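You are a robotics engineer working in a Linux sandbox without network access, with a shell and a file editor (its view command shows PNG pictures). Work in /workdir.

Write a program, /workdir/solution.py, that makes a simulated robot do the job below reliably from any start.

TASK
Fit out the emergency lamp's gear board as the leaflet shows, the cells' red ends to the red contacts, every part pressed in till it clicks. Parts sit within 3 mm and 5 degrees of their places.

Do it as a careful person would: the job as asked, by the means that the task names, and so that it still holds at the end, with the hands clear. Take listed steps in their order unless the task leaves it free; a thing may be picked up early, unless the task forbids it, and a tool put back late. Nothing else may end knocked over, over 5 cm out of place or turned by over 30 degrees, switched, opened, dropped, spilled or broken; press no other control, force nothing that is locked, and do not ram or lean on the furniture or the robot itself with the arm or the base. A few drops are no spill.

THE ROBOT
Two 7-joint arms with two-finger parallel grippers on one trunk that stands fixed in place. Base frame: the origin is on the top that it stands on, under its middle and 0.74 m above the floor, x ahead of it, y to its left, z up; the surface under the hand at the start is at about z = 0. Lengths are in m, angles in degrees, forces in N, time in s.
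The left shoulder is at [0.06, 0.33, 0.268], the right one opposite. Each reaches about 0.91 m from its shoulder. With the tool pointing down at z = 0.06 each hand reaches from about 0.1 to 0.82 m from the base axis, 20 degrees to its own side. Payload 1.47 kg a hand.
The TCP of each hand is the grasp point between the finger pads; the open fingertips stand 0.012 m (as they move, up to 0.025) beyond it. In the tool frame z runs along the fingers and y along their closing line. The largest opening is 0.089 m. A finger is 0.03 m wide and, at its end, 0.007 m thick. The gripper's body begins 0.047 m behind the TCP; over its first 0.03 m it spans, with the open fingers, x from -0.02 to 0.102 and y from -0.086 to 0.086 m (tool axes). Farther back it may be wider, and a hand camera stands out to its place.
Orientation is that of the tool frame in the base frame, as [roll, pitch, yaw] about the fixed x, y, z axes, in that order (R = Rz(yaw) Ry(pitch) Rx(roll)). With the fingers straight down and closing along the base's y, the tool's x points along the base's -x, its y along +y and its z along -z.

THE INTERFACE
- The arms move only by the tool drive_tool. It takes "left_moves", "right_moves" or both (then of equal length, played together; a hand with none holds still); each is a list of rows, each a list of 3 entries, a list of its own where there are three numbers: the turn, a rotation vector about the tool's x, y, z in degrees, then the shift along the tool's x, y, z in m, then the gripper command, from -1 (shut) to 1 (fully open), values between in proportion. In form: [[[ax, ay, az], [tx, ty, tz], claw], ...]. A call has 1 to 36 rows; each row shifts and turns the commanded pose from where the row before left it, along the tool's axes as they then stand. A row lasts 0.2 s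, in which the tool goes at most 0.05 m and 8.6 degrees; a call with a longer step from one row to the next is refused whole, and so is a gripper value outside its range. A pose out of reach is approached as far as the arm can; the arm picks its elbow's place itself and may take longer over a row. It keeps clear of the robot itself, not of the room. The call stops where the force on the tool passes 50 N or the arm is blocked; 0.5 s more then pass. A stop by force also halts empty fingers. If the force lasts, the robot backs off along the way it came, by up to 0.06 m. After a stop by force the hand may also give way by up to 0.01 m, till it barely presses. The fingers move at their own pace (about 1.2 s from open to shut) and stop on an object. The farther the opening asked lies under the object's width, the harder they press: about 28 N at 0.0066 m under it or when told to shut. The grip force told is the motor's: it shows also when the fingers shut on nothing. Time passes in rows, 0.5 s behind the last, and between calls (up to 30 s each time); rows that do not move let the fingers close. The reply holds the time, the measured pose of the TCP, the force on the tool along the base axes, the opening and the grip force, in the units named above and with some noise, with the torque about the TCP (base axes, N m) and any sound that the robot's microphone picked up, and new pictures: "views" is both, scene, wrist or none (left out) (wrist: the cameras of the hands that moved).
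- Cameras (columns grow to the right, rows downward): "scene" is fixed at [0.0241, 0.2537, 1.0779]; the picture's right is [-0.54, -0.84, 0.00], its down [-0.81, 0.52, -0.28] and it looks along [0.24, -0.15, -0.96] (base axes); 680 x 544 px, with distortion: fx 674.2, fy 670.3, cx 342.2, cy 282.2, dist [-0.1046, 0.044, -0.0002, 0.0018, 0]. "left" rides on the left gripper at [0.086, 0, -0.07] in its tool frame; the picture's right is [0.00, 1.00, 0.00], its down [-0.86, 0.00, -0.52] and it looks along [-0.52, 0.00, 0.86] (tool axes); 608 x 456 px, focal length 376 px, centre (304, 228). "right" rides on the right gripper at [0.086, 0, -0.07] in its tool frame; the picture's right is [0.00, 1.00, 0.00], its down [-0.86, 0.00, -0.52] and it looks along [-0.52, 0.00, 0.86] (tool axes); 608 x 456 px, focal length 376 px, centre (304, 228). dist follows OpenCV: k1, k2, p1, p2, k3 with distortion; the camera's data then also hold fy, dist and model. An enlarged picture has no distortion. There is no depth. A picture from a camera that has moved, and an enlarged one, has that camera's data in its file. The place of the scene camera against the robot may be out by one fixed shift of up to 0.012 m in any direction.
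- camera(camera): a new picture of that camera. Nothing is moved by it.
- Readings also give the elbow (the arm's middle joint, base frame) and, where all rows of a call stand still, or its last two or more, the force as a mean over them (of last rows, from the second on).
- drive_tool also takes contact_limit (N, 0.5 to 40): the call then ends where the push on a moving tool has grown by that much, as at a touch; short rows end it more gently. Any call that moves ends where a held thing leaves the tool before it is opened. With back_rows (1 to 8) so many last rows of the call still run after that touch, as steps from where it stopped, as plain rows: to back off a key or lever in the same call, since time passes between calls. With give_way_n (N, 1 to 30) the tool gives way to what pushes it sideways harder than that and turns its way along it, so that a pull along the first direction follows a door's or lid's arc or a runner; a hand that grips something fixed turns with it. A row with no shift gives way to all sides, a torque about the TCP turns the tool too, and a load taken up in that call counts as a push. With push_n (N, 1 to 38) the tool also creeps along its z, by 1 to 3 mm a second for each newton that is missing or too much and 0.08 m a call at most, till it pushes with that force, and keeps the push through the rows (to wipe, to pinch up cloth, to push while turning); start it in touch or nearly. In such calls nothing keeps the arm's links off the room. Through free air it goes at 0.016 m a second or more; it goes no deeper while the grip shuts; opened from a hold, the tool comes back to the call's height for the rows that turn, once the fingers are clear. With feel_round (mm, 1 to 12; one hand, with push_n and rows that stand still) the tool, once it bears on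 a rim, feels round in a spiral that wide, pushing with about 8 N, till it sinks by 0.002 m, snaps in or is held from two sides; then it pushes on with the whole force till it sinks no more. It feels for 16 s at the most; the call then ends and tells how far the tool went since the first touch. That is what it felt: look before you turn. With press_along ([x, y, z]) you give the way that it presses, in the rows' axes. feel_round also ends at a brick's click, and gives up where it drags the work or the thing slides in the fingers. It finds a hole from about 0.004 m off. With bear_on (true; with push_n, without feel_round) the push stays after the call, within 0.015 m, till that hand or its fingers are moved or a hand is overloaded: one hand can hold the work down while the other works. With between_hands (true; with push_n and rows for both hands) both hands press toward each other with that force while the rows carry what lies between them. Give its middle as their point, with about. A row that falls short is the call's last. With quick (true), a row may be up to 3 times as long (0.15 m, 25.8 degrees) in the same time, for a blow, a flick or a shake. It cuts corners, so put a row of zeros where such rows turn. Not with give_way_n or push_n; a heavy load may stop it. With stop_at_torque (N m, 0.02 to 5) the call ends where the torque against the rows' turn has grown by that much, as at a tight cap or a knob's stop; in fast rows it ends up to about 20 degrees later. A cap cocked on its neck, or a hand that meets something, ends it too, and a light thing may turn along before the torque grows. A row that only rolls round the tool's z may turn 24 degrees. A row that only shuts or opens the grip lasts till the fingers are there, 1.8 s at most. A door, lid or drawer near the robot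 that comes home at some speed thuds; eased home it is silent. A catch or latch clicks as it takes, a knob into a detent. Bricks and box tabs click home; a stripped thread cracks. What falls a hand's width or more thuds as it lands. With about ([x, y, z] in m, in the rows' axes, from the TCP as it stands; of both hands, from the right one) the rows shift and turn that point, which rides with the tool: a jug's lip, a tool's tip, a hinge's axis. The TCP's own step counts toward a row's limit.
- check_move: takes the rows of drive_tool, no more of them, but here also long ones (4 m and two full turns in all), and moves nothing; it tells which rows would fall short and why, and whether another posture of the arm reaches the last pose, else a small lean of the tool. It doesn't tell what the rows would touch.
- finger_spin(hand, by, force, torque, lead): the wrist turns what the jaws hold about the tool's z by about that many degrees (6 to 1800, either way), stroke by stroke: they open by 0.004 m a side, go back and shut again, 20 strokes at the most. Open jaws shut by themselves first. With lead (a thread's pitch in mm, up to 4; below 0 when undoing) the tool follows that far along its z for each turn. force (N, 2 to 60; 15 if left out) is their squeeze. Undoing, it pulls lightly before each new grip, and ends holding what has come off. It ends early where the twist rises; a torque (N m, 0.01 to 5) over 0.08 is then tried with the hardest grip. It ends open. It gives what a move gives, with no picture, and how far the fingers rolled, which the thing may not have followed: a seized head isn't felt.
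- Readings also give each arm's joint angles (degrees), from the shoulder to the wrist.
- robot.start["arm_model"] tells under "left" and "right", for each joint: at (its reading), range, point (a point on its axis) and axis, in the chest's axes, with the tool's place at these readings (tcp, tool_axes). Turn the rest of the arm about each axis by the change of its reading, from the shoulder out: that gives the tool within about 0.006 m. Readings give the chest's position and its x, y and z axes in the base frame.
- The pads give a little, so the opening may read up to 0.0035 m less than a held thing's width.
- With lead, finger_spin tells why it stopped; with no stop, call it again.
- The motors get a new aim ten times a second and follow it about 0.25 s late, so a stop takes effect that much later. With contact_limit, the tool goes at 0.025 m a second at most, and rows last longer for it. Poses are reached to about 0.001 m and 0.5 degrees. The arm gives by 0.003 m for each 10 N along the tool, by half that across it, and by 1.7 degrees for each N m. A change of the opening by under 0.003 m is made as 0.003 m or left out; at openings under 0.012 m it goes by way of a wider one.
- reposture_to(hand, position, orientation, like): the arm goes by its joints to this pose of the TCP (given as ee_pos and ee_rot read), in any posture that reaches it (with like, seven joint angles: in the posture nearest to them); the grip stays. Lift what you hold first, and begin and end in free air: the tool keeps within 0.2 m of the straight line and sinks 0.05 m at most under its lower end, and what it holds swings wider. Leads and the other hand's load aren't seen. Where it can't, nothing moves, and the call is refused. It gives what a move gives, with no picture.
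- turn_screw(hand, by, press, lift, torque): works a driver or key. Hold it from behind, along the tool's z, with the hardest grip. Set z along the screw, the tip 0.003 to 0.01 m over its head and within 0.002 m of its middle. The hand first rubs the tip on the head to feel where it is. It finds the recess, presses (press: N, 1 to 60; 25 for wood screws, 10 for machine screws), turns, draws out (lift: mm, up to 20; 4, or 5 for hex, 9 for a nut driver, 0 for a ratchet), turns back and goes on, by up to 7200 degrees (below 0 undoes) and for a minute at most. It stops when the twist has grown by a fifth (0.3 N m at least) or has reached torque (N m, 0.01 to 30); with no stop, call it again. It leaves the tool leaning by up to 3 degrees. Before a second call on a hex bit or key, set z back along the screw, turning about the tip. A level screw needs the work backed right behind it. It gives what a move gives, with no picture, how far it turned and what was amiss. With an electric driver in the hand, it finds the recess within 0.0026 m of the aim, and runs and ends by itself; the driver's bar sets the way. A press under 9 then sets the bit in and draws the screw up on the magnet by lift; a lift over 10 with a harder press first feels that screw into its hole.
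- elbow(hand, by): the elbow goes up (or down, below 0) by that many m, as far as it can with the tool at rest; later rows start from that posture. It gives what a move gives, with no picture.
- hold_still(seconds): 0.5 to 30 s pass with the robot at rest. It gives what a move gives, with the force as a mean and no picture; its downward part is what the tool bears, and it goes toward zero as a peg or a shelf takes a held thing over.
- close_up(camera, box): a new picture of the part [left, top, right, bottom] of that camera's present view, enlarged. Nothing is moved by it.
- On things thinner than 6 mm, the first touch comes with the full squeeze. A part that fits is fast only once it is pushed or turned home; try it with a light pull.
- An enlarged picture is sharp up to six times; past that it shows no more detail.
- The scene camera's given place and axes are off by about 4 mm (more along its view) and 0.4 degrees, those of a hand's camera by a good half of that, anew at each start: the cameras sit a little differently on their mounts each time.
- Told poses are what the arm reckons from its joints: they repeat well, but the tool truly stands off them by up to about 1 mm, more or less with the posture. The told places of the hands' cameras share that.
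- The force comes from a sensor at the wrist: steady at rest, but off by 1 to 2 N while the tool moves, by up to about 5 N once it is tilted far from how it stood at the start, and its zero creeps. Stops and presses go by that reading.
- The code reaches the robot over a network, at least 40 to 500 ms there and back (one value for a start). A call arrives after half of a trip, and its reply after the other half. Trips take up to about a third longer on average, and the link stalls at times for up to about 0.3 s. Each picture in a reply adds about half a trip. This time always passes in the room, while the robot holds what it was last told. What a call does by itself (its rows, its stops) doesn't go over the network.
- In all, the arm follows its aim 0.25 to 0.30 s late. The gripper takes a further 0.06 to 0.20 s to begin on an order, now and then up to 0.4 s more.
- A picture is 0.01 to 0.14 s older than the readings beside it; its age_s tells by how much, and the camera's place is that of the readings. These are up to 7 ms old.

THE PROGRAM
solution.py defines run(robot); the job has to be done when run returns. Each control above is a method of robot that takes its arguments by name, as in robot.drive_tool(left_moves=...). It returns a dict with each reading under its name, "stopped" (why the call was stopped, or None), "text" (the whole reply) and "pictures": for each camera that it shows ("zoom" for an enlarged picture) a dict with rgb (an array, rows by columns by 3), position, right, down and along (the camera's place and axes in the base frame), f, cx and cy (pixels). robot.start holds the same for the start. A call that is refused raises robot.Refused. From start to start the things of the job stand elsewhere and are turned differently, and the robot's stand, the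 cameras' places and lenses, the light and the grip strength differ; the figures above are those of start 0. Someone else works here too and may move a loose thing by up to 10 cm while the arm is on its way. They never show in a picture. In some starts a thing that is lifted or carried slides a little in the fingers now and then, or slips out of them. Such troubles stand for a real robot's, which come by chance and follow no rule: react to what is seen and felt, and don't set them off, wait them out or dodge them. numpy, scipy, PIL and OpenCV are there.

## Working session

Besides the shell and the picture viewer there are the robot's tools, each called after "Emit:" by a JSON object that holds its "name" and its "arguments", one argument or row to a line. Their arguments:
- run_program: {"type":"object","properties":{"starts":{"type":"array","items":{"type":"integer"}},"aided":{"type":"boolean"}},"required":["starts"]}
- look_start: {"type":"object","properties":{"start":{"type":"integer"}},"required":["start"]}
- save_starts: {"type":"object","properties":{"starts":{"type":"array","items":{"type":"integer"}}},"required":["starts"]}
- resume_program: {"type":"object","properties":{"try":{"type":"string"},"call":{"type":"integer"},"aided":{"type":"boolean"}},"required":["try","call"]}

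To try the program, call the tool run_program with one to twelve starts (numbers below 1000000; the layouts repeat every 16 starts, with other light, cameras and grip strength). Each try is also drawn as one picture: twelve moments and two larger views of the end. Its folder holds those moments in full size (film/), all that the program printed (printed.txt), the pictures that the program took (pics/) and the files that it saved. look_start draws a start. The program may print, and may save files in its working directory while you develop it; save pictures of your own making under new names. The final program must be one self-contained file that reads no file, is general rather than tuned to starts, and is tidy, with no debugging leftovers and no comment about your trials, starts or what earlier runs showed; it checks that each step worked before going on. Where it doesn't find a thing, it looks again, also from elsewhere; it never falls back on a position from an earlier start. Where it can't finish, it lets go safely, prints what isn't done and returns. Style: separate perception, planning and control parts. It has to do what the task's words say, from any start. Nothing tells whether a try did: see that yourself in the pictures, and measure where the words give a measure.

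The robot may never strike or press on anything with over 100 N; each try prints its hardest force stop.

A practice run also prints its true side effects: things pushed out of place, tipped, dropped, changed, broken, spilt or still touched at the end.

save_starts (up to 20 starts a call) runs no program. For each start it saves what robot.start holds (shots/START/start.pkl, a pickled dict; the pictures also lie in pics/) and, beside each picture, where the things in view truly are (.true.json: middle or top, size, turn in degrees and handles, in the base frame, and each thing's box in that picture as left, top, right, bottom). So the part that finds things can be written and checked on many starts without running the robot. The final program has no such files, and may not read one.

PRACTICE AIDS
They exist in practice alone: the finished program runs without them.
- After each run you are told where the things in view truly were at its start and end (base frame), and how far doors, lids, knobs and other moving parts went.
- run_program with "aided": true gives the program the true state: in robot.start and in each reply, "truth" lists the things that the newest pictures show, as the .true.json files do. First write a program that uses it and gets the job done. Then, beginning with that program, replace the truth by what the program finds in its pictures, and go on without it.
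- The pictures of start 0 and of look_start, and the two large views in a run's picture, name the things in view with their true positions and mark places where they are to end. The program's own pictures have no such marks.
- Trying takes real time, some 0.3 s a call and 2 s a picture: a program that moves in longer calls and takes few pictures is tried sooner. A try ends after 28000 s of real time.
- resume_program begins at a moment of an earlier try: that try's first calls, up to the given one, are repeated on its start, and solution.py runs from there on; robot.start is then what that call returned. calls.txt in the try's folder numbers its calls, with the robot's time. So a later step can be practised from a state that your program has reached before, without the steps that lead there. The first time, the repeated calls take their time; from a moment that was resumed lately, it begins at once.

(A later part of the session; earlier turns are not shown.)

Emit:
{"name": "run_program", "arguments": {
  "starts": [0,1,2,6,8,10,11,13],
  "aided": true
}}

```text
start 0: the program ran to its end; ended at 684 s after 316 calls; force stops 0; side effects: none; picture: runs/026_start0/film.png
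truly, at the start (base frame, m): gear board middle [0.282, 0.155, 0.022], turned -32.0 degrees; charger module middle [0.358, -0.206, 0.019], turned -83.0 degrees; plug-in relay middle [0.344, -0.092, 0.019], turned -82.0 degrees; plug-in relay middle [0.292, -0.239, 0.019], turned -84.0 degrees; mains fuse middle [0.277, -0.106, 0.016], turned -80.0 degrees; battery fuse middle [0.218, -0.186, 0.016], turned -86.0 degrees; narrow terminal block middle [0.225, -0.25, 0.015], turned -79.0 degrees; medium terminal block middle [0.283, -0.174, 0.015], turned -87.0 degrees; wide terminal block middle [0.207, -0.115, 0.015], turned -78.0 degrees; battery cell middle [0.527, 0.346, 0.009], turned 45.0 degrees; battery cell middle [0.463, 0.426, 0.009], turned -81.0 degrees; battery cell middle [0.197, 0.36, 0.011], turned -148.0 degrees; cell clamp bar middle [0.099, 0.486, 0.005], turned -109.0 degrees; test button cap middle [0.257, 0.527, 0.007], turned -151.0 degrees; leaflet middle [0.574, 0.082, 0.133], turned -87.0 degrees; cell rack middle [0.289, 0.353, 0.005], turned -93.0 degrees
truly, at the end (base frame, m): gear board middle [0.282, 0.151, 0.022], turned -33.0 degrees; charger module middle [0.358, -0.206, 0.019], turned -83.0 degrees; plug-in relay middle [0.344, -0.092, 0.019], turned -82.0 degrees; plug-in relay middle [0.292, -0.239, 0.019], turned -84.0 degrees; mains fuse middle [0.277, -0.106, 0.016], turned -80.0 degrees; battery fuse middle [0.218, -0.186, 0.016], turned -86.0 degrees; narrow terminal block middle [0.225, -0.25, 0.015], turned -79.0 degrees; medium terminal block middle [0.283, -0.174, 0.015], turned -87.0 degrees; wide terminal block middle [0.207, -0.115, 0.015], turned -78.0 degrees; battery cell middle [0.544, 0.33, 0.009], turned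 44.0 degrees; battery cell middle [0.203, 0.166, 0.024], turned -33.0 degrees; battery cell middle [0.237, 0.218, 0.024], turned -33.0 degrees; test button cap middle [0.257, 0.527, 0.007], turned -151.0 degrees
  7.4] 1
   271 check 0.99 [-0.2 -0.1  0.1  0.  -0.1  0.3] 0.5 True
2. The cell is home.
   271 plan left [526. 345.   9.] [-34.  33.  28.  99.   3.  76.  37.] 5.0
   277 pick left [526.1 343.9   8.2] 45 1 0.85 lean -15 cost 2.5 True
   281 refit 0.97 [ 0.3  0.2  0.   0.1 -0.2 -0. ]
   287 SAB dropped cell [537. 335.  77.]
Setback with the cell: it slipped out of the fingers.
   287 at
   293 fallen 0.31 [(np.float64(0.75), np.float64(0.59), 29), (np.float64(0.73), np.float64(0.59), 99), (np.float64(0.72), np.float64(0.58), 146), (np.float64(0.64), np.float64(0.48), 70)]
   293 found cell [537. 335.  77.] (array([542. , 325.9,  18.1]), 29, np.float64(0.59))
Setback with the cell: no grasp reaches it.
   293 at
   296 search left [('cell', 0.9)]
Setback with the cell: no grasp reaches it.
   296 at
   297 search left [('cell', 0.9)]
Setback with the cell: no grasp reaches it.
   297 at
   298 search left [('cell', 0.9)]
Setback with the cell: no grasp reaches it.
   298 at
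   299 search left [('cell', 0.9)]
Setback with the cell: no grasp reaches it.
   299 at
   300 search left [('cell', 0.9)]
Setback with the cell: no grasp reaches it.
   300 at
   301 search left [('cell', 0.9)]
Setback with the cell: no grasp reaches it.
   301 at
   302 search left [('cell', 0.9)]
Setback with the cell: no grasp reaches it.
   302 at
   303 search left [('cell', 0.9)]
Setback with the cell: no grasp reaches it.
   303 at
   304 search left [('cell', 0.9)]
Setback with the cell: no grasp reaches it.
   304 at
   305 search left [('cell', 0.9)]
Setback with the cell: no grasp reaches it.
   305 at
   306 search left [('cell', 0.9)]
Setback with the cell: no grasp reaches it.
   306 at
   307 search left [('cell', 0.9)]
Setback with the cell: no grasp reaches it.
   307 at
   308 search left [('cell', 0.9)]
Setback with the cell: no grasp reaches it.
   308 at
   309 search left [('cell', 0.9)]
Setback with the cell: no grasp reaches it.
   309 at
   310 search left [('cell', 0.9)]
Setback with the cell: no grasp reaches it.
   310 at
   311 search left [('cell', 0.9)]
Setback with the cell: no grasp reaches it.
   311 at
   313 search left [('cell', 1.0)]
Setback with the cell: no grasp reaches it.
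   313 at
   314 search left [('cell', 1.0)]
Setback with the cell: no grasp reaches it.
   314 at
Not done: cell, clamp bar, charger module, relay, relay, mains fuse, battery fuse, button cap, medium terminal block, wide terminal block, narrow terminal block
real 950 cpu 241

start 1: the program crashed; ended at 124 s after 51 calls; force stops 0; side effects: none; picture: runs/026_start1/film.png
truly, at the start (base frame, m): gear board middle [0.16, 0.103, 0.022], turned 86.0 degrees; charger module middle [0.368, -0.274, 0.019], turned -93.0 degrees; plug-in relay middle [0.374, -0.159, 0.019], turned -93.0 degrees; plug-in relay middle [0.296, -0.295, 0.019], turned -95.0 degrees; mains fuse middle [0.306, -0.161, 0.016], turned -91.0 degrees; battery fuse middle [0.234, -0.229, 0.016], turned -97.0 degrees; narrow terminal block middle [0.228, -0.293, 0.015], turned -89.0 degrees; medium terminal block middle [0.3, -0.229, 0.015], turned -98.0 degrees; wide terminal block middle [0.236, -0.157, 0.015], turned -88.0 degrees; battery cell middle [0.417, 0.407, 0.009], turned -126.0 degrees; battery cell middle [0.383, 0.263, 0.009], turned -4.0 degrees; battery cell middle [0.38, 0.047, 0.009], turned 84.0 degrees; cell clamp bar middle [0.335, 0.442, 0.005], turned -151.0 degrees; test button cap middle [0.202, 0.416, 0.007], turned -56.0 degrees; leaflet middle [0.549, 0.085, 0.133], turned -90.0 degrees; cell rack middle [0.26, 0.315, 0.005], turned -90.0 degrees
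truly, at the end (base frame, m): gear board middle [0.16, 0.103, 0.022], turned 86.0 degrees; charger module middle [0.368, -0.274, 0.019], turned -93.0 degrees; plug-in relay middle [0.374, -0.159, 0.019], turned -93.0 degrees; plug-in relay middle [0.296, -0.295, 0.019], turned -95.0 degrees; mains fuse middle [0.306, -0.161, 0.016], turned -91.0 degrees; battery fuse middle [0.234, -0.229, 0.016], turned -97.0 degrees; narrow terminal block middle [0.228, -0.293, 0.015], turned -89.0 degrees; medium terminal block middle [0.3, -0.229, 0.015], turned -98.0 degrees; wide terminal block middle [0.236, -0.157, 0.015], turned -88.0 degrees; battery cell middle [0.417, 0.407, 0.009], turned -126.0 degrees; battery cell middle [0.383, 0.263, 0.009], turned -4.0 degrees; battery cell middle [0.158, 0.041, 0.03], turned 65.0 degrees; cell clamp bar middle [0.335, 0.442, 0.005], turned -151.0 degrees; component tray middle [0.3, -0.225, 0.006], turned -93.0 degrees; cell rack middle [0.26, 0.315, 0.005], turned -90.0 degrees; leaflet middle [0.549, 0.085, 0.133], turned -90.0 degrees
version v032418
   4 search right [('cell', 0.9), ('cell', 0.9), ('cell', 1.0)]
   4 plan right [379.  47.   9.] [ 45.  11.   2. 127.   1.  40. -38.] 3.6
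   12 mount [ 0.7  0.8 -0.8 -0.   0.1  0. ]
   16 pick right [380.5  47.8   8.5] 84 1 0.89 lean 0 cost 2.1 True
   20 refit 0.98 [-0.1  0.3 -0.2  0.  -0.5  0. ]
   27 SAB dropped cell [152.  48.  72.]
Setback with the cell: it slipped out of the fingers.
   27 at
   36 fallen 0.96 [(np.float64(1.47), np.float64(0.98), 37), (np.float64(1.46), np.float64(0.99), 56), (np.float64(1.43), np.float64(0.98), 118), (np.float64(1.41), np.float64(0.97), 136)]
   36 found cell [152.  48.  72.] (array([157.7,  41.5,  30. ]), 37, np.float64(0.98))
   36 plan left [158.  41.  30.] [ 26. -11.  53. 147.  -3.  55. -35.] 3.3
   47 mount [-0.  -0.4 -0.   0.1 -0.1 -0. ]
   50 pick left [157.7  41.5  30. ] 65 37 0.49 lean 0 cost 3.3 True
real 138 cpu 16
Traceback (most recent call last):
  File "solution.py", line 8, in run
    rec.run(robot, sol)
    ~~~~~~~^^^^^^^^^^^^
  File "/workdir/dev/rec.py", line 16, in run
    try: sol.run(R)
         ~~~~~~~^^^
  File "/workdir/dev/v032418.py", line 2221, in run
    Job(robot).run()
    ~~~~~~~~~~~~~~^^
  File "/workdir/dev/v032418.py", line 1894, in run
    if not self.do_step(seat):
           ~~~~~~~~~~~~^^^^^^
  File "/workdir/dev/v032418.py", line 1918, in do_step
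    self.bring(seat)
    ~~~~~~~~~~^^^^^^
  File "/workdir/dev/v032418.py", line 2001, in bring
    self.pick_up(transfer)
    ~~~~~~~~~~~~^^^^^^^^^^
  File "/workdir/dev/sab.py", line 18, in new_pick
    pick_up(job, transfer)
    ~~~~~~~^^^^^^^^^^^^^^^
  File "/workdir/dev/v032418.py", line 2076, in pick_up
    self.bench.loose.remove(thing)
    ~~~~~~~~~~~~~~~~~~~~~~~^^^^^^^
ValueError: list.remove(x): x not in list

start 2: the program ran to its end; ended at 686 s after 382 calls; force stops 0; side effects: none; picture: runs/026_start2/film.png
truly, at the start (base frame, m): gear board middle [0.214, 0.065, 0.022], turned 135.0 degrees; charger module middle [0.355, -0.317, 0.019], turned -82.0 degrees; plug-in relay middle [0.338, -0.203, 0.019], turned -81.0 degrees; plug-in relay middle [0.289, -0.351, 0.019], turned -83.0 degrees; mains fuse middle [0.272, -0.218, 0.016], turned -79.0 degrees; battery fuse middle [0.215, -0.299, 0.016], turned -85.0 degrees; medium terminal block middle [0.28, -0.286, 0.015], turned -86.0 degrees; wide terminal block middle [0.203, -0.228, 0.015], turned -77.0 degrees; battery cell middle [0.434, 0.069, 0.009], turned -62.0 degrees; battery cell middle [0.483, 0.322, 0.009], turned 75.0 degrees; battery cell middle [0.459, 0.202, 0.009], turned 133.0 degrees; cell clamp bar middle [0.241, 0.524, 0.005], turned 53.0 degrees; test button cap middle [0.308, 0.41, 0.007], turned 15.0 degrees; cell rack middle [0.322, 0.312, 0.005], turned -93.0 degrees; leaflet middle [0.607, -0.009, 0.133], turned -92.0 degrees; component tray middle [0.279, -0.282, 0.006], turned -82.0 degrees
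truly, at the end (base frame, m): gear board middle [0.214, 0.065, 0.022], turned 135.0 degrees; charger module middle [0.355, -0.317, 0.019], turned -82.0 degrees; plug-in relay middle [0.338, -0.203, 0.019], turned -81.0 degrees; plug-in relay middle [0.289, -0.351, 0.019], turned -83.0 degrees; mains fuse middle [0.272, -0.218, 0.016], turned -79.0 degrees; battery fuse middle [0.215, -0.299, 0.016], turned -85.0 degrees; narrow terminal block middle [0.222, -0.363, 0.015], turned -78.0 degrees; medium terminal block middle [0.28, -0.286, 0.015], turned -86.0 degrees; wide terminal block middle [0.203, -0.228, 0.015], turned -77.0 degrees; battery cell middle [0.289, 0.034, 0.024], turned 135.0 degrees; battery cell middle [0.245, -0.01, 0.024], turned 136.0 degrees; battery cell middle [0.267, 0.012, 0.024], turned 135.0 degrees; cell clamp bar middle [0.267, 0.012, 0.039], turned -45.0 degrees; test button cap middle [0.308, 0.41, 0.007], turned 15.0 degrees
527.   6.] [-48. -28.   0. 167.  -1.  41. -85.] 2.0
   171 pick left [244.7 519.4   6.1] 143 1 0.98 lean 0 cost -0.2 True
   175 refit 1.0 [ 0.1 -0.2 -0.8  0.  -0.4 -0. ]
   182 refit 0.95 [ 0.   1.5 -0.3 -0.  -0.2  0. ]
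   187 SAB dropped clamp bar [261.   9.  65.]
Setback with the clamp bar: it slipped out of the fingers.
   187 at
   193 board lost 0.36 1.0
Setback with the clamp bar: the board has moved.
   196 at
   198 search left [('clam', 0.6)]
   201 search left [('clam', 0.3)]
   204 search left [('clam', 0.3), ('clam', 0.6)]
   207 search left []
   213 board lost 0.38 1.0
Setback with the clamp bar: the board has moved.
   216 at
   219 search left []
   225 board lost 0.28 1.0
Setback with the clamp bar: the board has moved.
   228 at
   231 search left []
   233 board lost 0.55 0.9313338595106551
Setback with the clamp bar: the board has moved.
   239 at
   241 search left []
   246 board lost 0.36 1.0
Setback with the clamp bar: the board has moved.
   249 at
   252 search left []
   257 board lost 0.3 1.0
Setback with the clamp bar: the board has moved.
   260 at
   263 search left []
   268 board lost 0.29 1.0
Setback with the clamp bar: the board has moved.
   271 at
   274 search left []
   276 board lost 0.55 0.9363325440673507
Setback with the clamp bar: the board has moved.
   282 at
   285 search left []
   288 board lost 0.36 0.9339647461194422
Setback with the clamp bar: the board has moved.
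   294 at
   296 search left []
   301 board lost 0.35 1.0
Setback with the clamp bar: the board has moved.
   304 at
   307 search left []
   312 board lost 0.29 1.0
Setback with the clamp bar: the board has moved.
   315 at
   318 search left []
   324 board lost 0.29 1.0
Setback with the clamp bar: the board has moved.
   327 at
   329 search left []
   334 board lost 0.36 1.0
Setback with the clamp bar: the board has moved.
   337 at
   340 search left []
   345 board lost 0.29 1.0
Setback with the clamp bar: the board has moved.
   348 at
   351 search left []
   356 board lost 0.28 1.0
Setback with the clamp bar: the board has moved.
   359 at
   361 search left []
   363 board lost 0.52 0.8697711128650355
Setback with the clamp bar: the board has moved.
   369 at
   372 search left []
   377 board lost 0.29 1.0
Setback with the clamp bar: the board has moved.
   380 at
Not done: clamp bar, charger module, relay, relay, mains fuse, battery fuse, button cap, medium terminal block, wide terminal block, narrow terminal block
real 783 cpu 71

start 6: the program ran to its end; ended at 6261 s after 2979 calls; force stops 0; side effects: none; picture: runs/026_start6/film.png
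truly, at the start (base frame, m): gear board middle [0.327, 0.125, 0.022], turned -100.0 degrees; charger module middle [0.387, -0.206, 0.019], turned -63.0 degrees; plug-in relay middle [0.335, -0.104, 0.019], turned -62.0 degrees; plug-in relay middle [0.336, -0.26, 0.019], turned -65.0 degrees; mains fuse middle [0.277, -0.14, 0.016], turned -61.0 degrees; battery fuse middle [0.249, -0.235, 0.016], turned -66.0 degrees; medium terminal block middle [0.306, -0.202, 0.015], turned -68.0 degrees; wide terminal block middle [0.215, -0.172, 0.015], turned -58.0 degrees; battery cell middle [0.115, 0.175, 0.009], turned -150.0 degrees; battery cell middle [0.271, 0.387, 0.013], turned -99.0 degrees; battery cell middle [0.393, 0.518, 0.009], turned 129.0 degrees; cell clamp bar middle [0.416, 0.337, 0.005], turned -171.0 degrees; test button cap middle [0.417, 0.593, 0.007], turned 134.0 degrees; component tray middle [0.305, -0.198, 0.006], turned -63.0 degrees; leaflet middle [0.582, 0.109, 0.133], turned -90.0 degrees; cell rack middle [0.241, 0.413, 0.005], turned -72.0 degrees
truly, at the end (base frame, m): gear board middle [0.325, 0.124, 0.022], turned -100.0 degrees; charger module middle [0.365, 0.105, 0.027], turned -100.0 degrees; plug-in relay middle [0.335, -0.104, 0.019], turned -62.0 degrees; plug-in relay middle [0.336, -0.26, 0.019], turned -65.0 degrees; mains fuse middle [0.277, -0.14, 0.016], turned -61.0 degrees; battery fuse middle [0.249, -0.235, 0.016], turned -66.0 degrees; narrow terminal block middle [0.277, -0.293, 0.015], turned -59.0 degrees; medium terminal block middle [0.306, -0.202, 0.015], turned -68.0 degrees; wide terminal block middle [0.215, -0.172, 0.015], turned -58.0 degrees; battery cell middle [0.368, 0.193, 0.024], turned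 -100.0 degrees; battery cell middle [0.338, 0.198, 0.024], turned -100.0 degrees; battery cell middle [0.307, 0.204, 0.024], turned -100.0 degrees; cell clamp bar middle [0.338, 0.198, 0.038], turned 80.0 degrees; test button cap middle [0.417, 0.593, 0.007], turned 134.0 degrees
[]
   2714 search right []
   2717 search right [('char', 0.7), ('char', 0.6)]
   2717 plan left [204. 362.  20.] [-14. -23.  -0. 162.   1.  71.   2.] 17.5
   2723 not there
   2723 plan left [ 49. -57.  16.] [  -6.   52.   69.  129.    5.   59. -117.] 24.3
   2728 not there
   2734 search left []
   2738 search left []
   2741 search left []
   2746 search right []
   2750 search right [('char', 0.7)]
   2750 plan right [48. 56. 16.] [  -9.   24.   80.  138.    5.   47. -111.] 22.1
   2756 not there
   2759 search right []
   2764 search right []
   2767 search right []
   2772 search left []
   2776 search left []
   2780 search left []
   2783 search left []
   2789 search right []
   2794 search right [('char', 0.7), ('char', 0.6)]
   2794 plan left [204. 363.  20.] [-14. -23.  -1. 162.   1.  70.   3.] 17.5
   2800 plan left [ 49. -58.  16.] [  -6.   52.   69.  129.    5.   59. -117.] 24.2
   2805 not there
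Setback with the charger module: it can't be made out.
   2805 at
   2811 search left []
   2815 search left []
   2819 search left []
   2824 search right []
   2828 search right [('char', 0.7), ('char', 0.5)]
   2828 plan right [60. 43. 29.] [  -6.   20.   79.  138.   10.   50. -119.] 22.3
   2834 not there
   2839 search right []
   2841 search right []
   2844 search right []
   2849 search left []
   2853 search left []
   2857 search left []
   2862 search right []
   2865 search right []
   2870 search right [('char', 0.7)]
   2870 plan right [48. 56. 16.] [  -9.   25.   80.  138.    5.   47. -111.] 22.2
   2876 not there
   2881 search right [('char', 0.6)]
   2881 plan right [ 49. -57.  16.] [ -32.   43.   79.  148.    6.   60. -126.] 24.2
   2886 not there
   2892 search right []
   2894 search right []
   2898 search right []
   2903 search left []
   2907 search left []
   2912 search right []
   2915 search right []
   2918 search right []
   2923 search right []
   2928 search left []
   2932 search left []
   2935 search left []
   2938 search left []
   2941 search left []
   2945 search left []
   2950 search right []
   2953 search right []
   2954 search right []
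   2957 search right []
   2962 search left []
   2965 search left []
   2968 search left []
   2973 search right []
   2977 search right []
Setback with the charger module: it is nowhere to be seen.
   2977 at
Not done: charger module, relay, relay, mains fuse, battery fuse, button cap, medium terminal block, wide terminal block, narrow terminal block
real 7542 cpu 1737

start 8: the program ran to its end; ended at 2807 s after 1305 calls; force stops 0; side effects: none; picture: runs/026_start8/film.png
truly, at the start (base frame, m): gear board middle [0.277, 0.041, 0.022], turned -106.0 degrees; charger module middle [0.367, -0.281, 0.019], turned -83.0 degrees; plug-in relay middle [0.353, -0.167, 0.019], turned -82.0 degrees; plug-in relay middle [0.301, -0.314, 0.019], turned -84.0 degrees; mains fuse middle [0.286, -0.181, 0.016], turned -80.0 degrees; battery fuse middle [0.228, -0.261, 0.016], turned -86.0 degrees; narrow terminal block middle [0.234, -0.325, 0.015], turned -79.0 degrees; medium terminal block middle [0.293, -0.249, 0.015], turned -87.0 degrees; wide terminal block middle [0.217, -0.19, 0.015], turned -78.0 degrees; battery cell middle [0.189, 0.295, 0.009], turned -132.0 degrees; battery cell middle [0.239, 0.508, 0.009], turned -26.0 degrees; battery cell middle [0.09, 0.112, 0.009], turned -99.0 degrees; cell clamp bar middle [0.474, 0.388, 0.005], turned -90.0 degrees; test button cap middle [0.422, 0.144, 0.007], turned 15.0 degrees; leaflet middle [0.556, 0.023, 0.133], turned -88.0 degrees; cell rack middle [0.327, 0.255, 0.005], turned -91.0 degrees
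truly, at the end (base frame, m): gear board middle [0.277, 0.041, 0.022], turned -106.0 degrees; charger module middle [0.315, 0.017, 0.027], turned -105.0 degrees; plug-in relay middle [0.353, -0.167, 0.019], turned -82.0 degrees; plug-in relay middle [0.301, -0.314, 0.019], turned -84.0 degrees; mains fuse middle [0.286, -0.181, 0.016], turned -80.0 degrees; battery fuse middle [0.228, -0.261, 0.016], turned -86.0 degrees; narrow terminal block middle [0.234, -0.325, 0.015], turned -79.0 degrees; medium terminal block middle [0.293, -0.249, 0.015], turned -87.0 degrees; wide terminal block middle [0.217, -0.19, 0.015], turned -78.0 degrees; battery cell middle [0.267, 0.121, 0.024], turned -106.0 degrees; battery cell middle [0.327, 0.105, 0.024], turned -106.0 degrees; battery cell middle [0.297, 0.113, 0.024], turned -106.0 degrees; cell clamp bar middle [0.297, 0.113, 0.038], turned -106.0 degrees; test button cap middle [0.422, 0.144, 0.007], turned 15.0 degrees
072 search left []
   1076 search left [('char', 0.5)]
   1076 plan right [265. 259.  16.] [56. 45. 16. 75.  2. 68. 65.] 8.7
   1088 search right []
   1092 search right []
   1095 search right []
   1098 search right []
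   1100 search right []
   1105 search left [('char', 0.5)]
   1105 plan right [378. 288.  15.] [ 42.  38.  21.  99.  10.  19. 138.] 9.0
   1116 search right []
   1120 search right []
   1124 search right []
   1129 search left [('char', 0.5), ('char', 0.4)]
   1129 plan right [266. 258.  16.] [53. 45. 18. 77.  2. 66. 67.] 8.6
Setback with the charger module: no grasp reaches it.
   1135 at
   1140 search left []
   1143 search left []
   1147 search left []
   1150 search left []
   1156 search right []
   1161 search left []
   1165 search left []
   1171 search left [('char', 0.5), ('char', 0.4)]
   1171 plan right [266. 259.  16.] [53. 45. 18. 77.  2. 65. 67.] 8.7
Setback with the charger module: no grasp reaches it.
   1177 at
   1182 search left []
   1185 search left []
   1188 search left []
   1192 search left []
   1198 search right []
   1203 search left []
   1207 search left [('char', 0.5), ('char', 0.4)]
   1207 plan right [266. 253.  16.] [53. 44. 18. 79.  2. 65. 67.] 8.7
Setback with the charger module: no grasp reaches it.
   1213 at
   1218 search left []
   1221 search left []
   1227 search right []
   1232 search left [('char', 0.4)]
Setback with the charger module: no grasp reaches it.
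   1232 at
   1234 search left []
   1237 search left []
   1241 search left []
   1246 search right []
   1249 search right []
   1254 search left [('char', 0.5), ('char', 0.4)]
   1254 plan right [265. 254.  16.] [51. 43. 21. 80.  0. 63. 71.] 8.5
Setback with the charger module: no grasp reaches it.
   1260 at
   1265 search left []
   1268 search left [('char', 0.4)]
Setback with the charger module: no grasp reaches it.
   1268 at
   1270 search left []
   1273 search left [('char', 0.5)]
Setback with the charger module: no grasp reaches it.
   1273 at
   1275 search left []
   1277 search left []
   1281 search left []
   1287 search right []
   1290 search right []
   1292 search right []
   1297 search left [('char', 0.4), ('char', 0.4)]
   1297 plan right [265. 256.  15.] [52. 45. 20. 77.  0. 66. 65.] 8.6
Setback with the charger module: no grasp reaches it.
   1303 at
Not done: charger module, relay, relay, mains fuse, battery fuse, button cap, medium terminal block, wide terminal block, narrow terminal block
real 3389 cpu 777

start 10: the program ran to its end; ended at 2566 s after 1281 calls; force stops 0; side effects: none; picture: runs/026_start10/film.png
truly, at the start (base frame, m): gear board middle [0.203, -0.007, 0.022], turned 96.0 degrees; charger module middle [0.314, -0.369, 0.019], turned -98.0 degrees; plug-in relay middle [0.33, -0.255, 0.019], turned -97.0 degrees; plug-in relay middle [0.241, -0.384, 0.019], turned -100.0 degrees; mains fuse middle [0.262, -0.251, 0.016], turned -96.0 degrees; battery fuse middle [0.184, -0.313, 0.016], turned -101.0 degrees; narrow terminal block middle [0.173, -0.376, 0.015], turned -94.0 degrees; medium terminal block middle [0.25, -0.318, 0.015], turned -103.0 degrees; wide terminal block middle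 [0.193, -0.241, 0.015], turned -93.0 degrees; battery cell middle [0.388, -0.076, 0.009], turned 91.0 degrees; battery cell middle [0.473, 0.131, 0.009], turned 113.0 degrees; battery cell middle [0.325, 0.078, 0.009], turned 127.0 degrees; cell clamp bar middle [0.339, 0.367, 0.005], turned 38.0 degrees; test button cap middle [0.236, 0.289, 0.007], turned -91.0 degrees; leaflet middle [0.592, -0.129, 0.133], turned -90.0 degrees; component tray middle [0.251, -0.314, 0.006], turned -98.0 degrees
truly, at the end (base frame, m): gear board middle [0.203, -0.006, 0.022], turned 96.0 degrees; charger module middle [0.314, -0.369, 0.019], turned -98.0 degrees; plug-in relay middle [0.33, -0.255, 0.019], turned -97.0 degrees; plug-in relay middle [0.241, -0.384, 0.019], turned -100.0 degrees; mains fuse middle [0.262, -0.251, 0.016], turned -96.0 degrees; battery fuse middle [0.184, -0.313, 0.016], turned -101.0 degrees; narrow terminal block middle [0.173, -0.376, 0.015], turned -94.0 degrees; medium terminal block middle [0.25, -0.318, 0.015], turned -103.0 degrees; wide terminal block middle [0.193, -0.241, 0.015], turned -93.0 degrees; battery cell middle [0.18, -0.083, 0.024], turned 96.0 degrees; battery cell middle [0.349, -0.125, 0.009], turned 97.0 degrees; battery cell middle [0.226, -0.071, 0.02], turned 6.0 degrees; cell clamp bar middle [0.339, 0.367, 0.005], turned 38.0 degrees; test button cap middle [0.236, 0.289, 0.007], turned -91.0 degrees
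.89 [-0.1 -0.   0.2  0.  -0.3  0.1]
   1203 refit 0.93 [ 0.   0.   0.  -0.  -0.2  0. ]
   1203 board 0.91 [-0.4  0.1  0.1  0.   0.   0. ]
   1205 touch [  1.1  -3.5 -13.3   0.1   0.   -1. ] [ 1.  -1.3  0.3]
   1207 wiggled [  0.7  -5.1 -13.6   0.3  -0.4  -1.1] [ 1.4 -0.9  0.7]
   1208 felt [  1.2  -8.7 -12.6  -0.1   0.3   0.1]
Setback with the cell: it doesn't go into its seat.
   1209 at
   1215 plan right [374. -76.   8.] [ 35.  -3.   3. 145.   0.  38. -14.] 0.6
   1218 pick right [373.9 -75.7   8.4] 52 0 0.9 lean 0 cost 0.6 True
   1222 refit 0.98 [-0.3 -0.2  0.2  0.  -0.4 -0. ]
   1227 refit 0.85 [ 0.2  0.1  0.2  0.   0.  -0.1]
   1227 rival 0.88 [-0.1  0.1 -0.2  0.   0.3 -0.1]
   1230 refit 0.93 [ 0.   0.1  0.  -0.  -0.1 -0. ]
   1230 board 0.93 [-0.1 -0.   0.  -0.  -0.   0. ]
   1232 touch [  0.2   1.  -13.4   0.   -0.1   0. ] [ 0.7 -1.5  0.5]
   1234 wiggled [  0.9   0.3 -13.7   0.   -0.2   0. ] [ 0.8 -1.2 -0.4]
   1236 refit 0.88 [ 0.  -0.  -0.   0.  -0.1 -0. ]
   1239 refit 0.95 [ 0.   0.   0.  -0.   0.1  0.1]
   1239 board 0.92 [ 0.   0.1 -0.   0.   0.   0. ]
   1241 touch [  1.    0.8 -13.7  -0.   -0.1  -0. ] [ 0.9 -0.8  0.6]
   1243 wiggled [  1.9  -0.4 -13.8  -0.   -0.1  -0.1] [ 0.4 -0.5  1. ]
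   1245 refit 0.91 [ 0.  -0.   0.  -0.  -0.1  0. ]
   1248 refit 0.96 [-0.  0.  0. -0.  0.  0.]
   1248 board 0.91 [-0.2 -0.  -0.1  0.   0.   0. ]
   1250 touch [  2.1  -0.3 -13.5  -0.    0.1  -0.1] [ 1.1 -1.2  0.2]
   1252 wiggled [  2.5  -1.4 -13.5  -0.    0.1  -0.2] [ 0.5 -0.7  1.1]
   1254 refit 0.82 [ 0.  -0.   0.   0.  -0.1 -0. ]
   1254 rival 0.86 [-0.1 -0.  -0.2 -0.   0.1 -0. ]
   1257 refit 0.94 [-0.   0.  -0.  -0.   0.1  0. ]
   1257 board 0.92 [ 0.2 -0.1 -0.   0.  -0.  -0. ]
   1259 touch [  1.8  -1.5 -13.7  -0.    0.1  -0.1] [ 0.5 -1.1  0.8]
   1261 wiggled [  1.8  -2.  -13.8  -0.    0.1  -0.1] [ 1.  -1.   0.7]
   1262 felt [  4.6  -1.8 -13.4   0.4   0.1   0.9]
   1264 refit 0.91 [-0.1  0.   0.1 -0.  -0.2  0. ]
   1267 refit 0.96 [ 0.1 -0.   0.  -0.  -0.2 -0. ]
   1267 board 0.92 [ 0.1  0.2  0.3  0.   0.1 -0. ]
   1269 touch [  2.5  -0.8 -13.4  -0.1  -0.1  -1.1] [ 1.  -1.2  0.2]
   1271 wiggled [  3.   -0.3 -13.4  -0.3  -0.2  -0.7] [ 0.2 -1.   1.1]
   1272 felt [  6.3   0.1 -13.2  -0.3   0.    0.1]
Setback with the cell: it doesn't go into its seat.
   1273 at
Not done: cell, cell, clamp bar, charger module, relay, relay, mains fuse, battery fuse, button cap, medium terminal block, wide terminal block, narrow terminal block
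real 3874 cpu 134

start 11: the program crashed; ended at 108 s after 55 calls; force stops 0; side effects: none; picture: runs/026_start11/film.png
truly, at the start (base frame, m): gear board middle [0.172, -0.081, 0.022], turned 94.0 degrees; charger module middle [0.365, -0.431, 0.019], turned -76.0 degrees; plug-in relay middle [0.337, -0.32, 0.019], turned -75.0 degrees; plug-in relay middle [0.304, -0.473, 0.019], turned -77.0 degrees; mains fuse middle [0.272, -0.343, 0.016], turned -73.0 degrees; battery fuse middle [0.224, -0.429, 0.016], turned -79.0 degrees; narrow terminal block middle [0.238, -0.492, 0.015], turned -72.0 degrees; medium terminal block middle [0.287, -0.409, 0.015], turned -80.0 degrees; wide terminal block middle [0.205, -0.36, 0.015], turned -71.0 degrees; battery cell middle [0.227, 0.436, 0.009], turned -1.0 degrees; battery cell middle [0.36, 0.408, 0.009], turned -84.0 degrees; battery cell middle [0.309, -0.005, 0.009], turned -27.0 degrees; cell clamp bar middle [0.433, 0.287, 0.005], turned -102.0 degrees; leaflet middle [0.548, -0.009, 0.133], turned -86.0 degrees; cell rack middle [0.31, 0.165, 0.005], turned -90.0 degrees; component tray middle [0.286, -0.405, 0.006], turned -76.0 degrees
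truly, at the end (base frame, m): gear board middle [0.172, -0.081, 0.022], turned 94.0 degrees; charger module middle [0.365, -0.431, 0.019], turned -76.0 degrees; plug-in relay middle [0.337, -0.32, 0.019], turned -75.0 degrees; plug-in relay middle [0.304, -0.473, 0.019], turned -77.0 degrees; mains fuse middle [0.272, -0.343, 0.016], turned -73.0 degrees; battery fuse middle [0.224, -0.429, 0.016], turned -79.0 degrees; narrow terminal block middle [0.238, -0.492, 0.015], turned -72.0 degrees; medium terminal block middle [0.287, -0.409, 0.015], turned -80.0 degrees; wide terminal block middle [0.205, -0.36, 0.015], turned -71.0 degrees; battery cell middle [0.36, 0.408, 0.009], turned -84.0 degrees; battery cell middle [0.162, -0.151, 0.027], turned 34.0 degrees; cell clamp bar middle [0.433, 0.287, 0.005], turned -102.0 degrees; component tray middle [0.286, -0.405, 0.006], turned -76.0 degrees; cell rack middle [0.31, 0.165, 0.005], turned -90.0 degrees; leaflet middle [0.548, -0.009, 0.133], turned -86.0 degrees
version v032418
   4 search left [('cell', 0.9)]
   4 plan right [310.  -7.  10.] [ 42.   2.   7. 139.   1.  39.  75.] 3.1
   16 mount [ 0.6 -0.9 -3.1  0.   0.2  0. ]
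   19 pick right [309.1  -4.3   8.2] -27 1 0.94 lean 0 cost 1.8 True
   23 refit 0.98 [-0.6 -0.1  0.2  0.   0.   0. ]
   31 SAB dropped cell [ 139. -136.   72.]
Setback with the cell: it slipped out of the fingers.
   31 at
   39 fallen 1.02 [(np.float64(1.52), np.float64(0.99), 18), (np.float64(1.48), np.float64(0.99), 92), (np.float64(1.48), np.float64(0.99), 88), (np.float64(1.46), np.float64(0.99), 162)]
   39 found cell [ 139. -136.   72.] (array([ 162.7, -151.7,   27.2]), 18, np.float64(0.99))
   39 plan left [ 163. -152.   27.] [  0.  32.  68. 131.   3.  32. -86.] 5.6
   51 mount [ 1.2 -1.3 -1.1  0.1  0.1  0. ]
   54 pick left [ 162.7 -151.7   27.2] 34 18 0.5 lean 45 cost 5.6 True
real 128 cpu 16
Traceback (most recent call last):
  File "solution.py", line 8, in run
    rec.run(robot, sol)
    ~~~~~~~^^^^^^^^^^^^
  File "/workdir/dev/rec.py", line 16, in run
    try: sol.run(R)
         ~~~~~~~^^^
  File "/workdir/dev/v032418.py", line 2221, in run
    Job(robot).run()
    ~~~~~~~~~~~~~~^^
  File "/workdir/dev/v032418.py", line 1894, in run
    if not self.do_step(seat):
           ~~~~~~~~~~~~^^^^^^
  File "/workdir/dev/v032418.py", line 1918, in do_step
    self.bring(seat)
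    ~~~~~~~~~~^^^^^^
  File "/workdir/dev/v032418.py", line 2001, in bring
    self.pick_up(transfer)
    ~~~~~~~~~~~~^^^^^^^^^^
  File "/workdir/dev/sab.py", line 18, in new_pick
    pick_up(job, transfer)
    ~~~~~~~^^^^^^^^^^^^^^^
  File "/workdir/dev/v032418.py", line 2076, in pick_up
    self.bench.loose.remove(thing)
    ~~~~~~~~~~~~~~~~~~~~~~~^^^^^^^
ValueError: list.remove(x): x not in list

start 13: the program ran to its end; ended at 2923 s after 1262 calls; force stops 0; side effects: none; picture: runs/026_start13/film.png
truly, at the start (base frame, m): gear board middle [0.298, 0.04, 0.022], turned 103.0 degrees; charger module middle [0.329, -0.28, 0.019], turned -91.0 degrees; plug-in relay middle [0.331, -0.165, 0.019], turned -90.0 degrees; plug-in relay middle [0.259, -0.304, 0.019], turned -93.0 degrees; mains fuse middle [0.263, -0.17, 0.016], turned -88.0 degrees; battery fuse middle [0.194, -0.241, 0.016], turned -94.0 degrees; narrow terminal block middle [0.191, -0.305, 0.015], turned -87.0 degrees; medium terminal block middle [0.26, -0.238, 0.015], turned -95.0 degrees; wide terminal block middle [0.193, -0.169, 0.015], turned -86.0 degrees; battery cell middle [0.369, 0.343, 0.012], turned 79.0 degrees; battery cell middle [0.1, 0.214, 0.009], turned 83.0 degrees; battery cell middle [0.46, 0.097, 0.009], turned 90.0 degrees; cell clamp bar middle [0.364, 0.416, 0.005], turned 90.0 degrees; test button cap middle [0.303, 0.361, 0.007], turned 107.0 degrees; cell rack middle [0.391, 0.275, 0.005], turned -102.0 degrees; leaflet middle [0.603, 0.096, 0.133], turned -88.0 degrees
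truly, at the end (base frame, m): gear board middle [0.298, 0.041, 0.022], turned 103.0 degrees; charger module middle [0.253, 0.043, 0.027], turned -77.0 degrees; plug-in relay middle [0.331, -0.165, 0.019], turned -90.0 degrees; plug-in relay middle [0.259, -0.304, 0.019], turned -93.0 degrees; mains fuse middle [0.263, -0.17, 0.016], turned -88.0 degrees; battery fuse middle [0.194, -0.241, 0.016], turned -94.0 degrees; narrow terminal block middle [0.191, -0.305, 0.015], turned -87.0 degrees; medium terminal block middle [0.26, -0.238, 0.015], turned -95.0 degrees; wide terminal block middle [0.193, -0.169, 0.015], turned -86.0 degrees; battery cell middle [0.315, -0.033, 0.024], turned 103.0 degrees; battery cell middle [0.345, -0.026, 0.024], turned 103.0 degrees; battery cell middle [0.284, -0.04, 0.024], turned 102.0 degrees; cell clamp bar middle [0.315, -0.033, 0.038], turned 103.0 degrees; test button cap middle [0.303, 0.361, 0.007], turned 107.0 degrees
. -114.] 22.4
   1033 not there
   1038 search left [('char', 0.7)]
   1038 plan left [50. 56. 16.] [ -31.   44.   77.  147.    5.   61. -126.] 24.2
   1044 not there
   1050 search left []
   1054 search left []
   1057 search left []
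   1062 search right []
   1064 search right []
   1067 search right []
   1072 search left [('char', 0.5)]
Setback with the charger module: no grasp reaches it.
   1072 at
   1074 search left []
   1076 search left []
   1079 search left []
   1084 search right []
   1086 search right []
   1089 search right []
   1095 search left [('char', 0.4)]
Setback with the charger module: no grasp reaches it.
   1095 at
   1098 search left [('char', 0.7), ('char', 0.5)]
   1098 plan left [353. 316.  16.] [-40.  -9.  23. 151.  35.  58.  36.] 8.7
   1101 plan right [449. 281.  18.] [ 51.  40.   6.  92.  21.  21. 139.] 19.6
   1112 search right []
   1116 search right []
   1122 search left [('char', 0.5)]
Setback with the charger module: no grasp reaches it.
   1122 at
   1125 search left [('char', 0.6), ('char', 0.5)]
   1125 plan right [333. 289.  16.] [ 83.  49. -19.  71.  -1.  59. -97.] 8.8
   1138 search left [('char', 0.4)]
   1138 plan left [335. 310.  16.] [-12. -12.  17. 152.   2.  54. -10.] 9.0
   1145 search left []
   1151 search right []
   1154 search right []
   1157 search right []
   1162 search left []
   1165 search left []
   1169 search left []
   1174 search left []
   1179 search right []
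   1182 search right []
   1185 search right [('char', 0.5)]
   1185 plan right [434. 232.  20.] [  73.   46.  -17.   77.   -3.   55. -105.] 17.5
   1193 search right [('char', 0.6)]
   1193 plan left [ 49. -57.  16.] [  -5.   53.   69.  128.    4.   60. -117.] 24.3
   1200 not there
   1205 search left []
   1207 search left []
   1210 search left []
   1215 search right []
   1218 search right []
   1223 search left []
   1227 search left [('char', 0.5)]
Setback with the charger module: no grasp reaches it.
   1227 at
   1230 search left []
   1232 search left [('char', 0.5)]
   1232 plan right [336. 308.  16.] [ 80.  54. -15.  62.  -3.  64. -95.] 8.9
   1243 search right []
   1245 search right []
   1247 search right []
   1251 search right []
   1256 search left []
   1260 search left [('char', 0.5)]
Setback with the charger module: no grasp reaches it.
   1260 at
Not done: charger module, relay, relay, mains fuse, battery fuse, button cap, medium terminal block, wide terminal block, narrow terminal block
real 3580 cpu 898
```

```bash
cd /workdir/runs; for s in 0 2 6 8 10 13; do echo == $s; grep -E "SAB|found|fallen|Setback|home|top |press|check" 026_start$s/printed.txt | sed 's/np.float64//g; s/array//g' | cut -c1-170 | uniq | grep -v -E "^ +[0-9]+ (top|press|check) .*True|home" | head -32; done
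```

```text
== 0
Setback with the cell: something lies in its way.
   50 found cell [235. 222.  24.] None
   63 SAB dropped cell [393.  10.  77.]
Setback with the cell: it slipped out of the fingers.
   71 fallen 1.07 [((1.53), (0.99), 7), ((1.51), (0.99), 99), ((1.5), (0.99), 99), ((1.47), (0.99), 174)]
   71 found cell [393.  10.  77.] (([388.5,  14.7,   8.7]), 7, (0.99))
   110 top 6.2
   115 press 6.3 [-0.2  0.3  7.6] 1
   148 SAB dropped cell [201. 169.  54.]
Setback with the cell: it slipped out of the fingers.
   157 fallen 0.98 [((1.47), (0.98), 39), ((1.45), (0.98), 57), ((1.44), (0.98), 129), ((1.41), (0.98), 133)]
   157 found cell [201. 169.  54.] (([201.9, 169.1,  29.9]), 39, (0.98))
Setback with the cell: the fingers closed to 68.0 mm, not to 64.3 mm.
   181 fallen 0.98 [((1.45), (0.94), 17), ((1.42), (0.94), 108), ((1.42), (0.95), 83), ((1.37), (0.94), 159)]
   181 found cell [202. 169.  30.] (([202.1, 168.5,  30.4]), 17, (0.94))
Setback with the cell: the fingers closed to 68.0 mm, not to 64.3 mm.
   203 fallen 1.0 [((1.45), (0.96), 22), ((1.45), (0.97), 101), ((1.44), (0.96), 70), ((1.39), (0.97), 165)]
   203 found cell [202. 168.  30.] (([202.2, 168.5,  30. ]), 22, (0.96))
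Setback with the cell: the fingers closed to 67.5 mm, not to 64.3 mm.
   224 fallen 1.0 [((1.46), (0.95), 44), ((1.44), (0.95), 44), ((1.42), (0.96), 138), ((1.38), (0.94), 136)]
   224 found cell [202. 169.  30.] (([202.9, 167.1,  30. ]), 44, (0.95))
   263 top 6.4
   268 press 6.4 [-0.1  1.1  7.4] 1
   287 SAB dropped cell [537. 335.  77.]
Setback with the cell: it slipped out of the fingers.
   293 fallen 0.31 [((0.75), (0.59), 29), ((0.73), (0.59), 99), ((0.72), (0.58), 146), ((0.64), (0.48), 70)]
   293 found cell [537. 335.  77.] (([542. , 325.9,  18.1]), 29, (0.59))
Setback with the cell: no grasp reaches it.
== 2
Setback with the cell: the board has moved.
   60 top 6.6
   65 press 6.3 [ 1.9 -0.6 10. ] 1
   110 top 5.8
   115 press 6.5 [0.8 0.4 8.2] 1
   143 top 5.9
   148 press 6.4 [0.7 1.2 8. ] 1
Setback with the clamp bar: the right arm refused a move.
Setback with the clamp bar: no grasp reaches it.
   187 SAB dropped clamp bar [261.   9.  65.]
Setback with the clamp bar: it slipped out of the fingers.
Setback with the clamp bar: the board has moved.
== 6
   31 SAB dropped cell [364. 142.  74.]
Setback with the cell: it slipped out of the fingers.
   39 fallen 0.88 [((1.37), (0.96), 38), ((1.37), (0.96), 46), ((1.34), (0.96), 132), ((1.32), (0.95), 123)]
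   39 found cell [364. 142.  74.] (([367. , 180.6,  30.5]), 38, (0.96))
   80 top 5.1
   86 press 6.4 [ 0.1  0.5 10.6] 1
   125 SAB dropped cell [309. 204.  46.]
Setback with the cell: it slipped out of the fingers.
   134 fallen 0.99 [((1.46), (0.98), 32), ((1.46), (0.98), 59), ((1.41), (0.98), 147), ((1.41), (0.98), 121)]
   134 found cell [309. 204.  46.] (([308.9, 203.8,  29.1]), 32, (0.98))
Setback with the cell: the fingers closed to 68.4 mm, not to 64.3 mm.
   154 fallen 1.01 [((1.48), (0.99), 59), ((1.47), (0.98), 30), ((1.43), (0.99), 147), ((1.42), (0.99), 121)]
   154 found cell [309. 204.  29.] (([309.3, 205. ,  28.8]), 59, (0.99))
Setback with the cell: the fingers closed to 69.2 mm, not to 64.3 mm.
   176 fallen 1.02 [((1.46), (0.95), 24), ((1.43), (0.95), 81), ((1.41), (0.94), 84), ((1.4), (0.96), 162)]
   176 found cell [309. 205.  29.] (([309.5, 204.8,  29.2]), 24, (0.95))
Setback with the cell: the fingers closed to 68.8 mm, not to 64.3 mm.
   194 fallen 1.01 [((1.48), (0.98), 14), ((1.45), (0.97), 82), ((1.44), (0.98), 86), ((1.4), (0.97), 169)]
   194 found cell [310. 205.  29.] (([309.2, 204.6,  28.7]), 14, (0.98))
Setback with the cell: the fingers closed to 68.8 mm, not to 64.3 mm.
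   213 fallen 1.0 [((1.45), (0.95), 44), ((1.44), (0.94), 51), ((1.43), (0.96), 131), ((1.4), (0.97), 138)]
   213 found cell [309. 205.  29.] (([308.9, 204.5,  28.6]), 44, (0.95))
   254 top 5.6
   260 press 6.6 [1.4 3.2 9.7] 1
   279 SAB dropped cell [270. 350.  78.]
Setback with the cell: it slipped out of the fingers.
   287 fallen 1.07 [((1.53), (1.0), 26), ((1.53), (1.0), 58), ((1.5), (1.0), 107), ((1.5), (1.0), 148)]
   287 found cell [270. 350.  78.] (([318.2, 343.7,   7.4]), 26, (1.0))
Setback with the cell: it slipped out of the fingers.
   321 fallen 1.07 [((1.55), (1.0), 42), ((1.54), (1.0), 43), ((1.51), (1.0), 136), ((1.48), (1.0), 133)]
   321 found cell [149. 124.  34.] (([148.3, 124.7,   8.4]), 42, (1.0))
   346 top 5.8
== 8
   62 top 5.2
   67 press 6.5 [ 0.6 -1.   9.7] 1
Setback with the cell: it is not between the fingers.
   117 top 5.1
   122 press 6.3 [0.5 1.6 7.7] 1
   146 SAB dropped cell [120.  87.  77.]
Setback with the cell: it slipped out of the fingers.
   159 fallen 1.05 [((1.48), (0.98), 1), ((1.44), (0.98), 94), ((1.42), (0.98), 101), ((1.41), (0.99), 178)]
   159 found cell [120.  87.  77.] (([117.8,  78.6,   9. ]), 1, (0.98))
   184 top 5.5
   189 press 6.3 [0.5 2.  7.3] 1
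   210 SAB dropped clamp bar [293.  85.  69.]
Setback with the clamp bar: it slipped out of the fingers.
   218 fallen 1.17 [((1.57), (0.99), 1), ((1.54), (0.99), 1), ((1.54), (0.99), 179), ((1.53), (0.99), 179)]
   218 found clamp bar [293.  85.  69.] (([288.9,  85.4,  37.8]), 1, (0.99))
   241 top 0.7
   245 press 1.2 [-0.9  3.  17.8] 1
   268 SAB dropped charger module [315.  17.  64.]
Setback with the charger module: it slipped out of the fingers.
   278 fallen 0.2 [((0.29), (0.35), 74), ((0.22), (0.2), 77), ((0.2), (0.16), 9), ((0.14), (0.12), 73)]
   278 found charger module [315.  17.  64.] None
Setback with the charger module: no grasp reaches it.
Setback with the charger module: the left arm refused a move.
Setback with the charger module: it can't be made out.
Setback with the charger module: no grasp reaches it.
Setback with the charger module: it can't be made out.
Setback with the charger module: no free way for the left arm.
Setback with the charger module: no grasp reaches it.
== 10
   31 SAB dropped cell [182. -75.  71.]
Setback with the cell: it slipped out of the fingers.
   40 fallen 0.98 [((1.45), (0.97), 29), ((1.44), (0.97), 65), ((1.42), (0.97), 152), ((1.42), (0.97), 109)]
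   40 found cell [182. -75.  71.] (([177.4, -67.9,  30.6]), 29, (0.97))
   80 top 5.5
   85 press 6.2 [ 0.3 -2.5  7.5] 1
   102 SAB dropped cell [230. -85.  71.]
Setback with the cell: it slipped out of the fingers.
   111 fallen 1.06 [((1.49), (0.97), 30), ((1.48), (0.96), 52), ((1.47), (0.97), 121), ((1.44), (0.96), 142)]
   111 found cell [230. -85.  71.] (([221.9, -78.1,  20.1]), 30, (0.97))
Setback with the cell: no grasp reaches it.
Setback with the cell: it doesn't go into its seat.
== 13
   29 SAB dropped cell [462. 104.  77.]
Setback with the cell: it slipped out of the fingers.
   38 fallen 1.07 [((1.52), (0.99), 45), ((1.5), (0.98), 33), ((1.47), (0.99), 149), ((1.46), (0.98), 120)]
   38 found cell [462. 104.  77.] (([470.2,  96.4,   9.2]), 45, (0.99))
   74 top 6.2
   79 press 6.4 [0.4 0.4 9.9] 1
   99 SAB dropped cell [314.   6.  71.]
Setback with the cell: it slipped out of the fingers.
   109 found cell [314.   6.  71.] None
   135 top 5.9
   140 press 6.4 [ 0.3 -1.8  7.6] 1
   203 SAB dropped cell [308.  -5.  70.]
Setback with the cell: it slipped out of the fingers.
   212 fallen 0.94 [((1.4), (0.94), 34), ((1.38), (0.94), 60), ((1.36), (0.94), 134), ((1.35), (0.94), 121)]
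   212 found cell [308.  -5.  70.] (([310.2, -13.1,  32. ]), 34, (0.94))
   252 top 5.2
   257 press 5.4 [ 0.1 -1.5  8.3] 1
   274 SAB dropped clamp bar [360. 384.  73.]
Setback with the clamp bar: it slipped out of the fingers.
   283 fallen 1.24 [((1.55), (0.95), 13), ((1.53), (0.95), 13), ((1.53), (0.95), 167), ((1.52), (0.95), 167)]
   283 found clamp bar [360. 384.  73.] (([351.9, 383.3,   6.6]), 13, (0.95))
Setback with the clamp bar: no grasp reaches it.
   310 top 1.2
   315 press 1.2 [-0.7  1.3 18.9] 1
   339 SAB dropped charger module [254.  43.  65.]
Setback with the charger module: it slipped out of the fingers.
   348 fallen 0.36 [((0.41), (0.38), 103), ((0.41), (0.58), 172), ((0.35), (0.36), 105), ((0.31), (0.27), 5)]
   348 found charger module [254.  43.  65.] None
Setback with the charger module: no grasp reaches it.
Setback with the charger module: it can't be made out.
Setback with the charger module: no grasp reaches it.
Setback with the charger module: it can't be made out.
```

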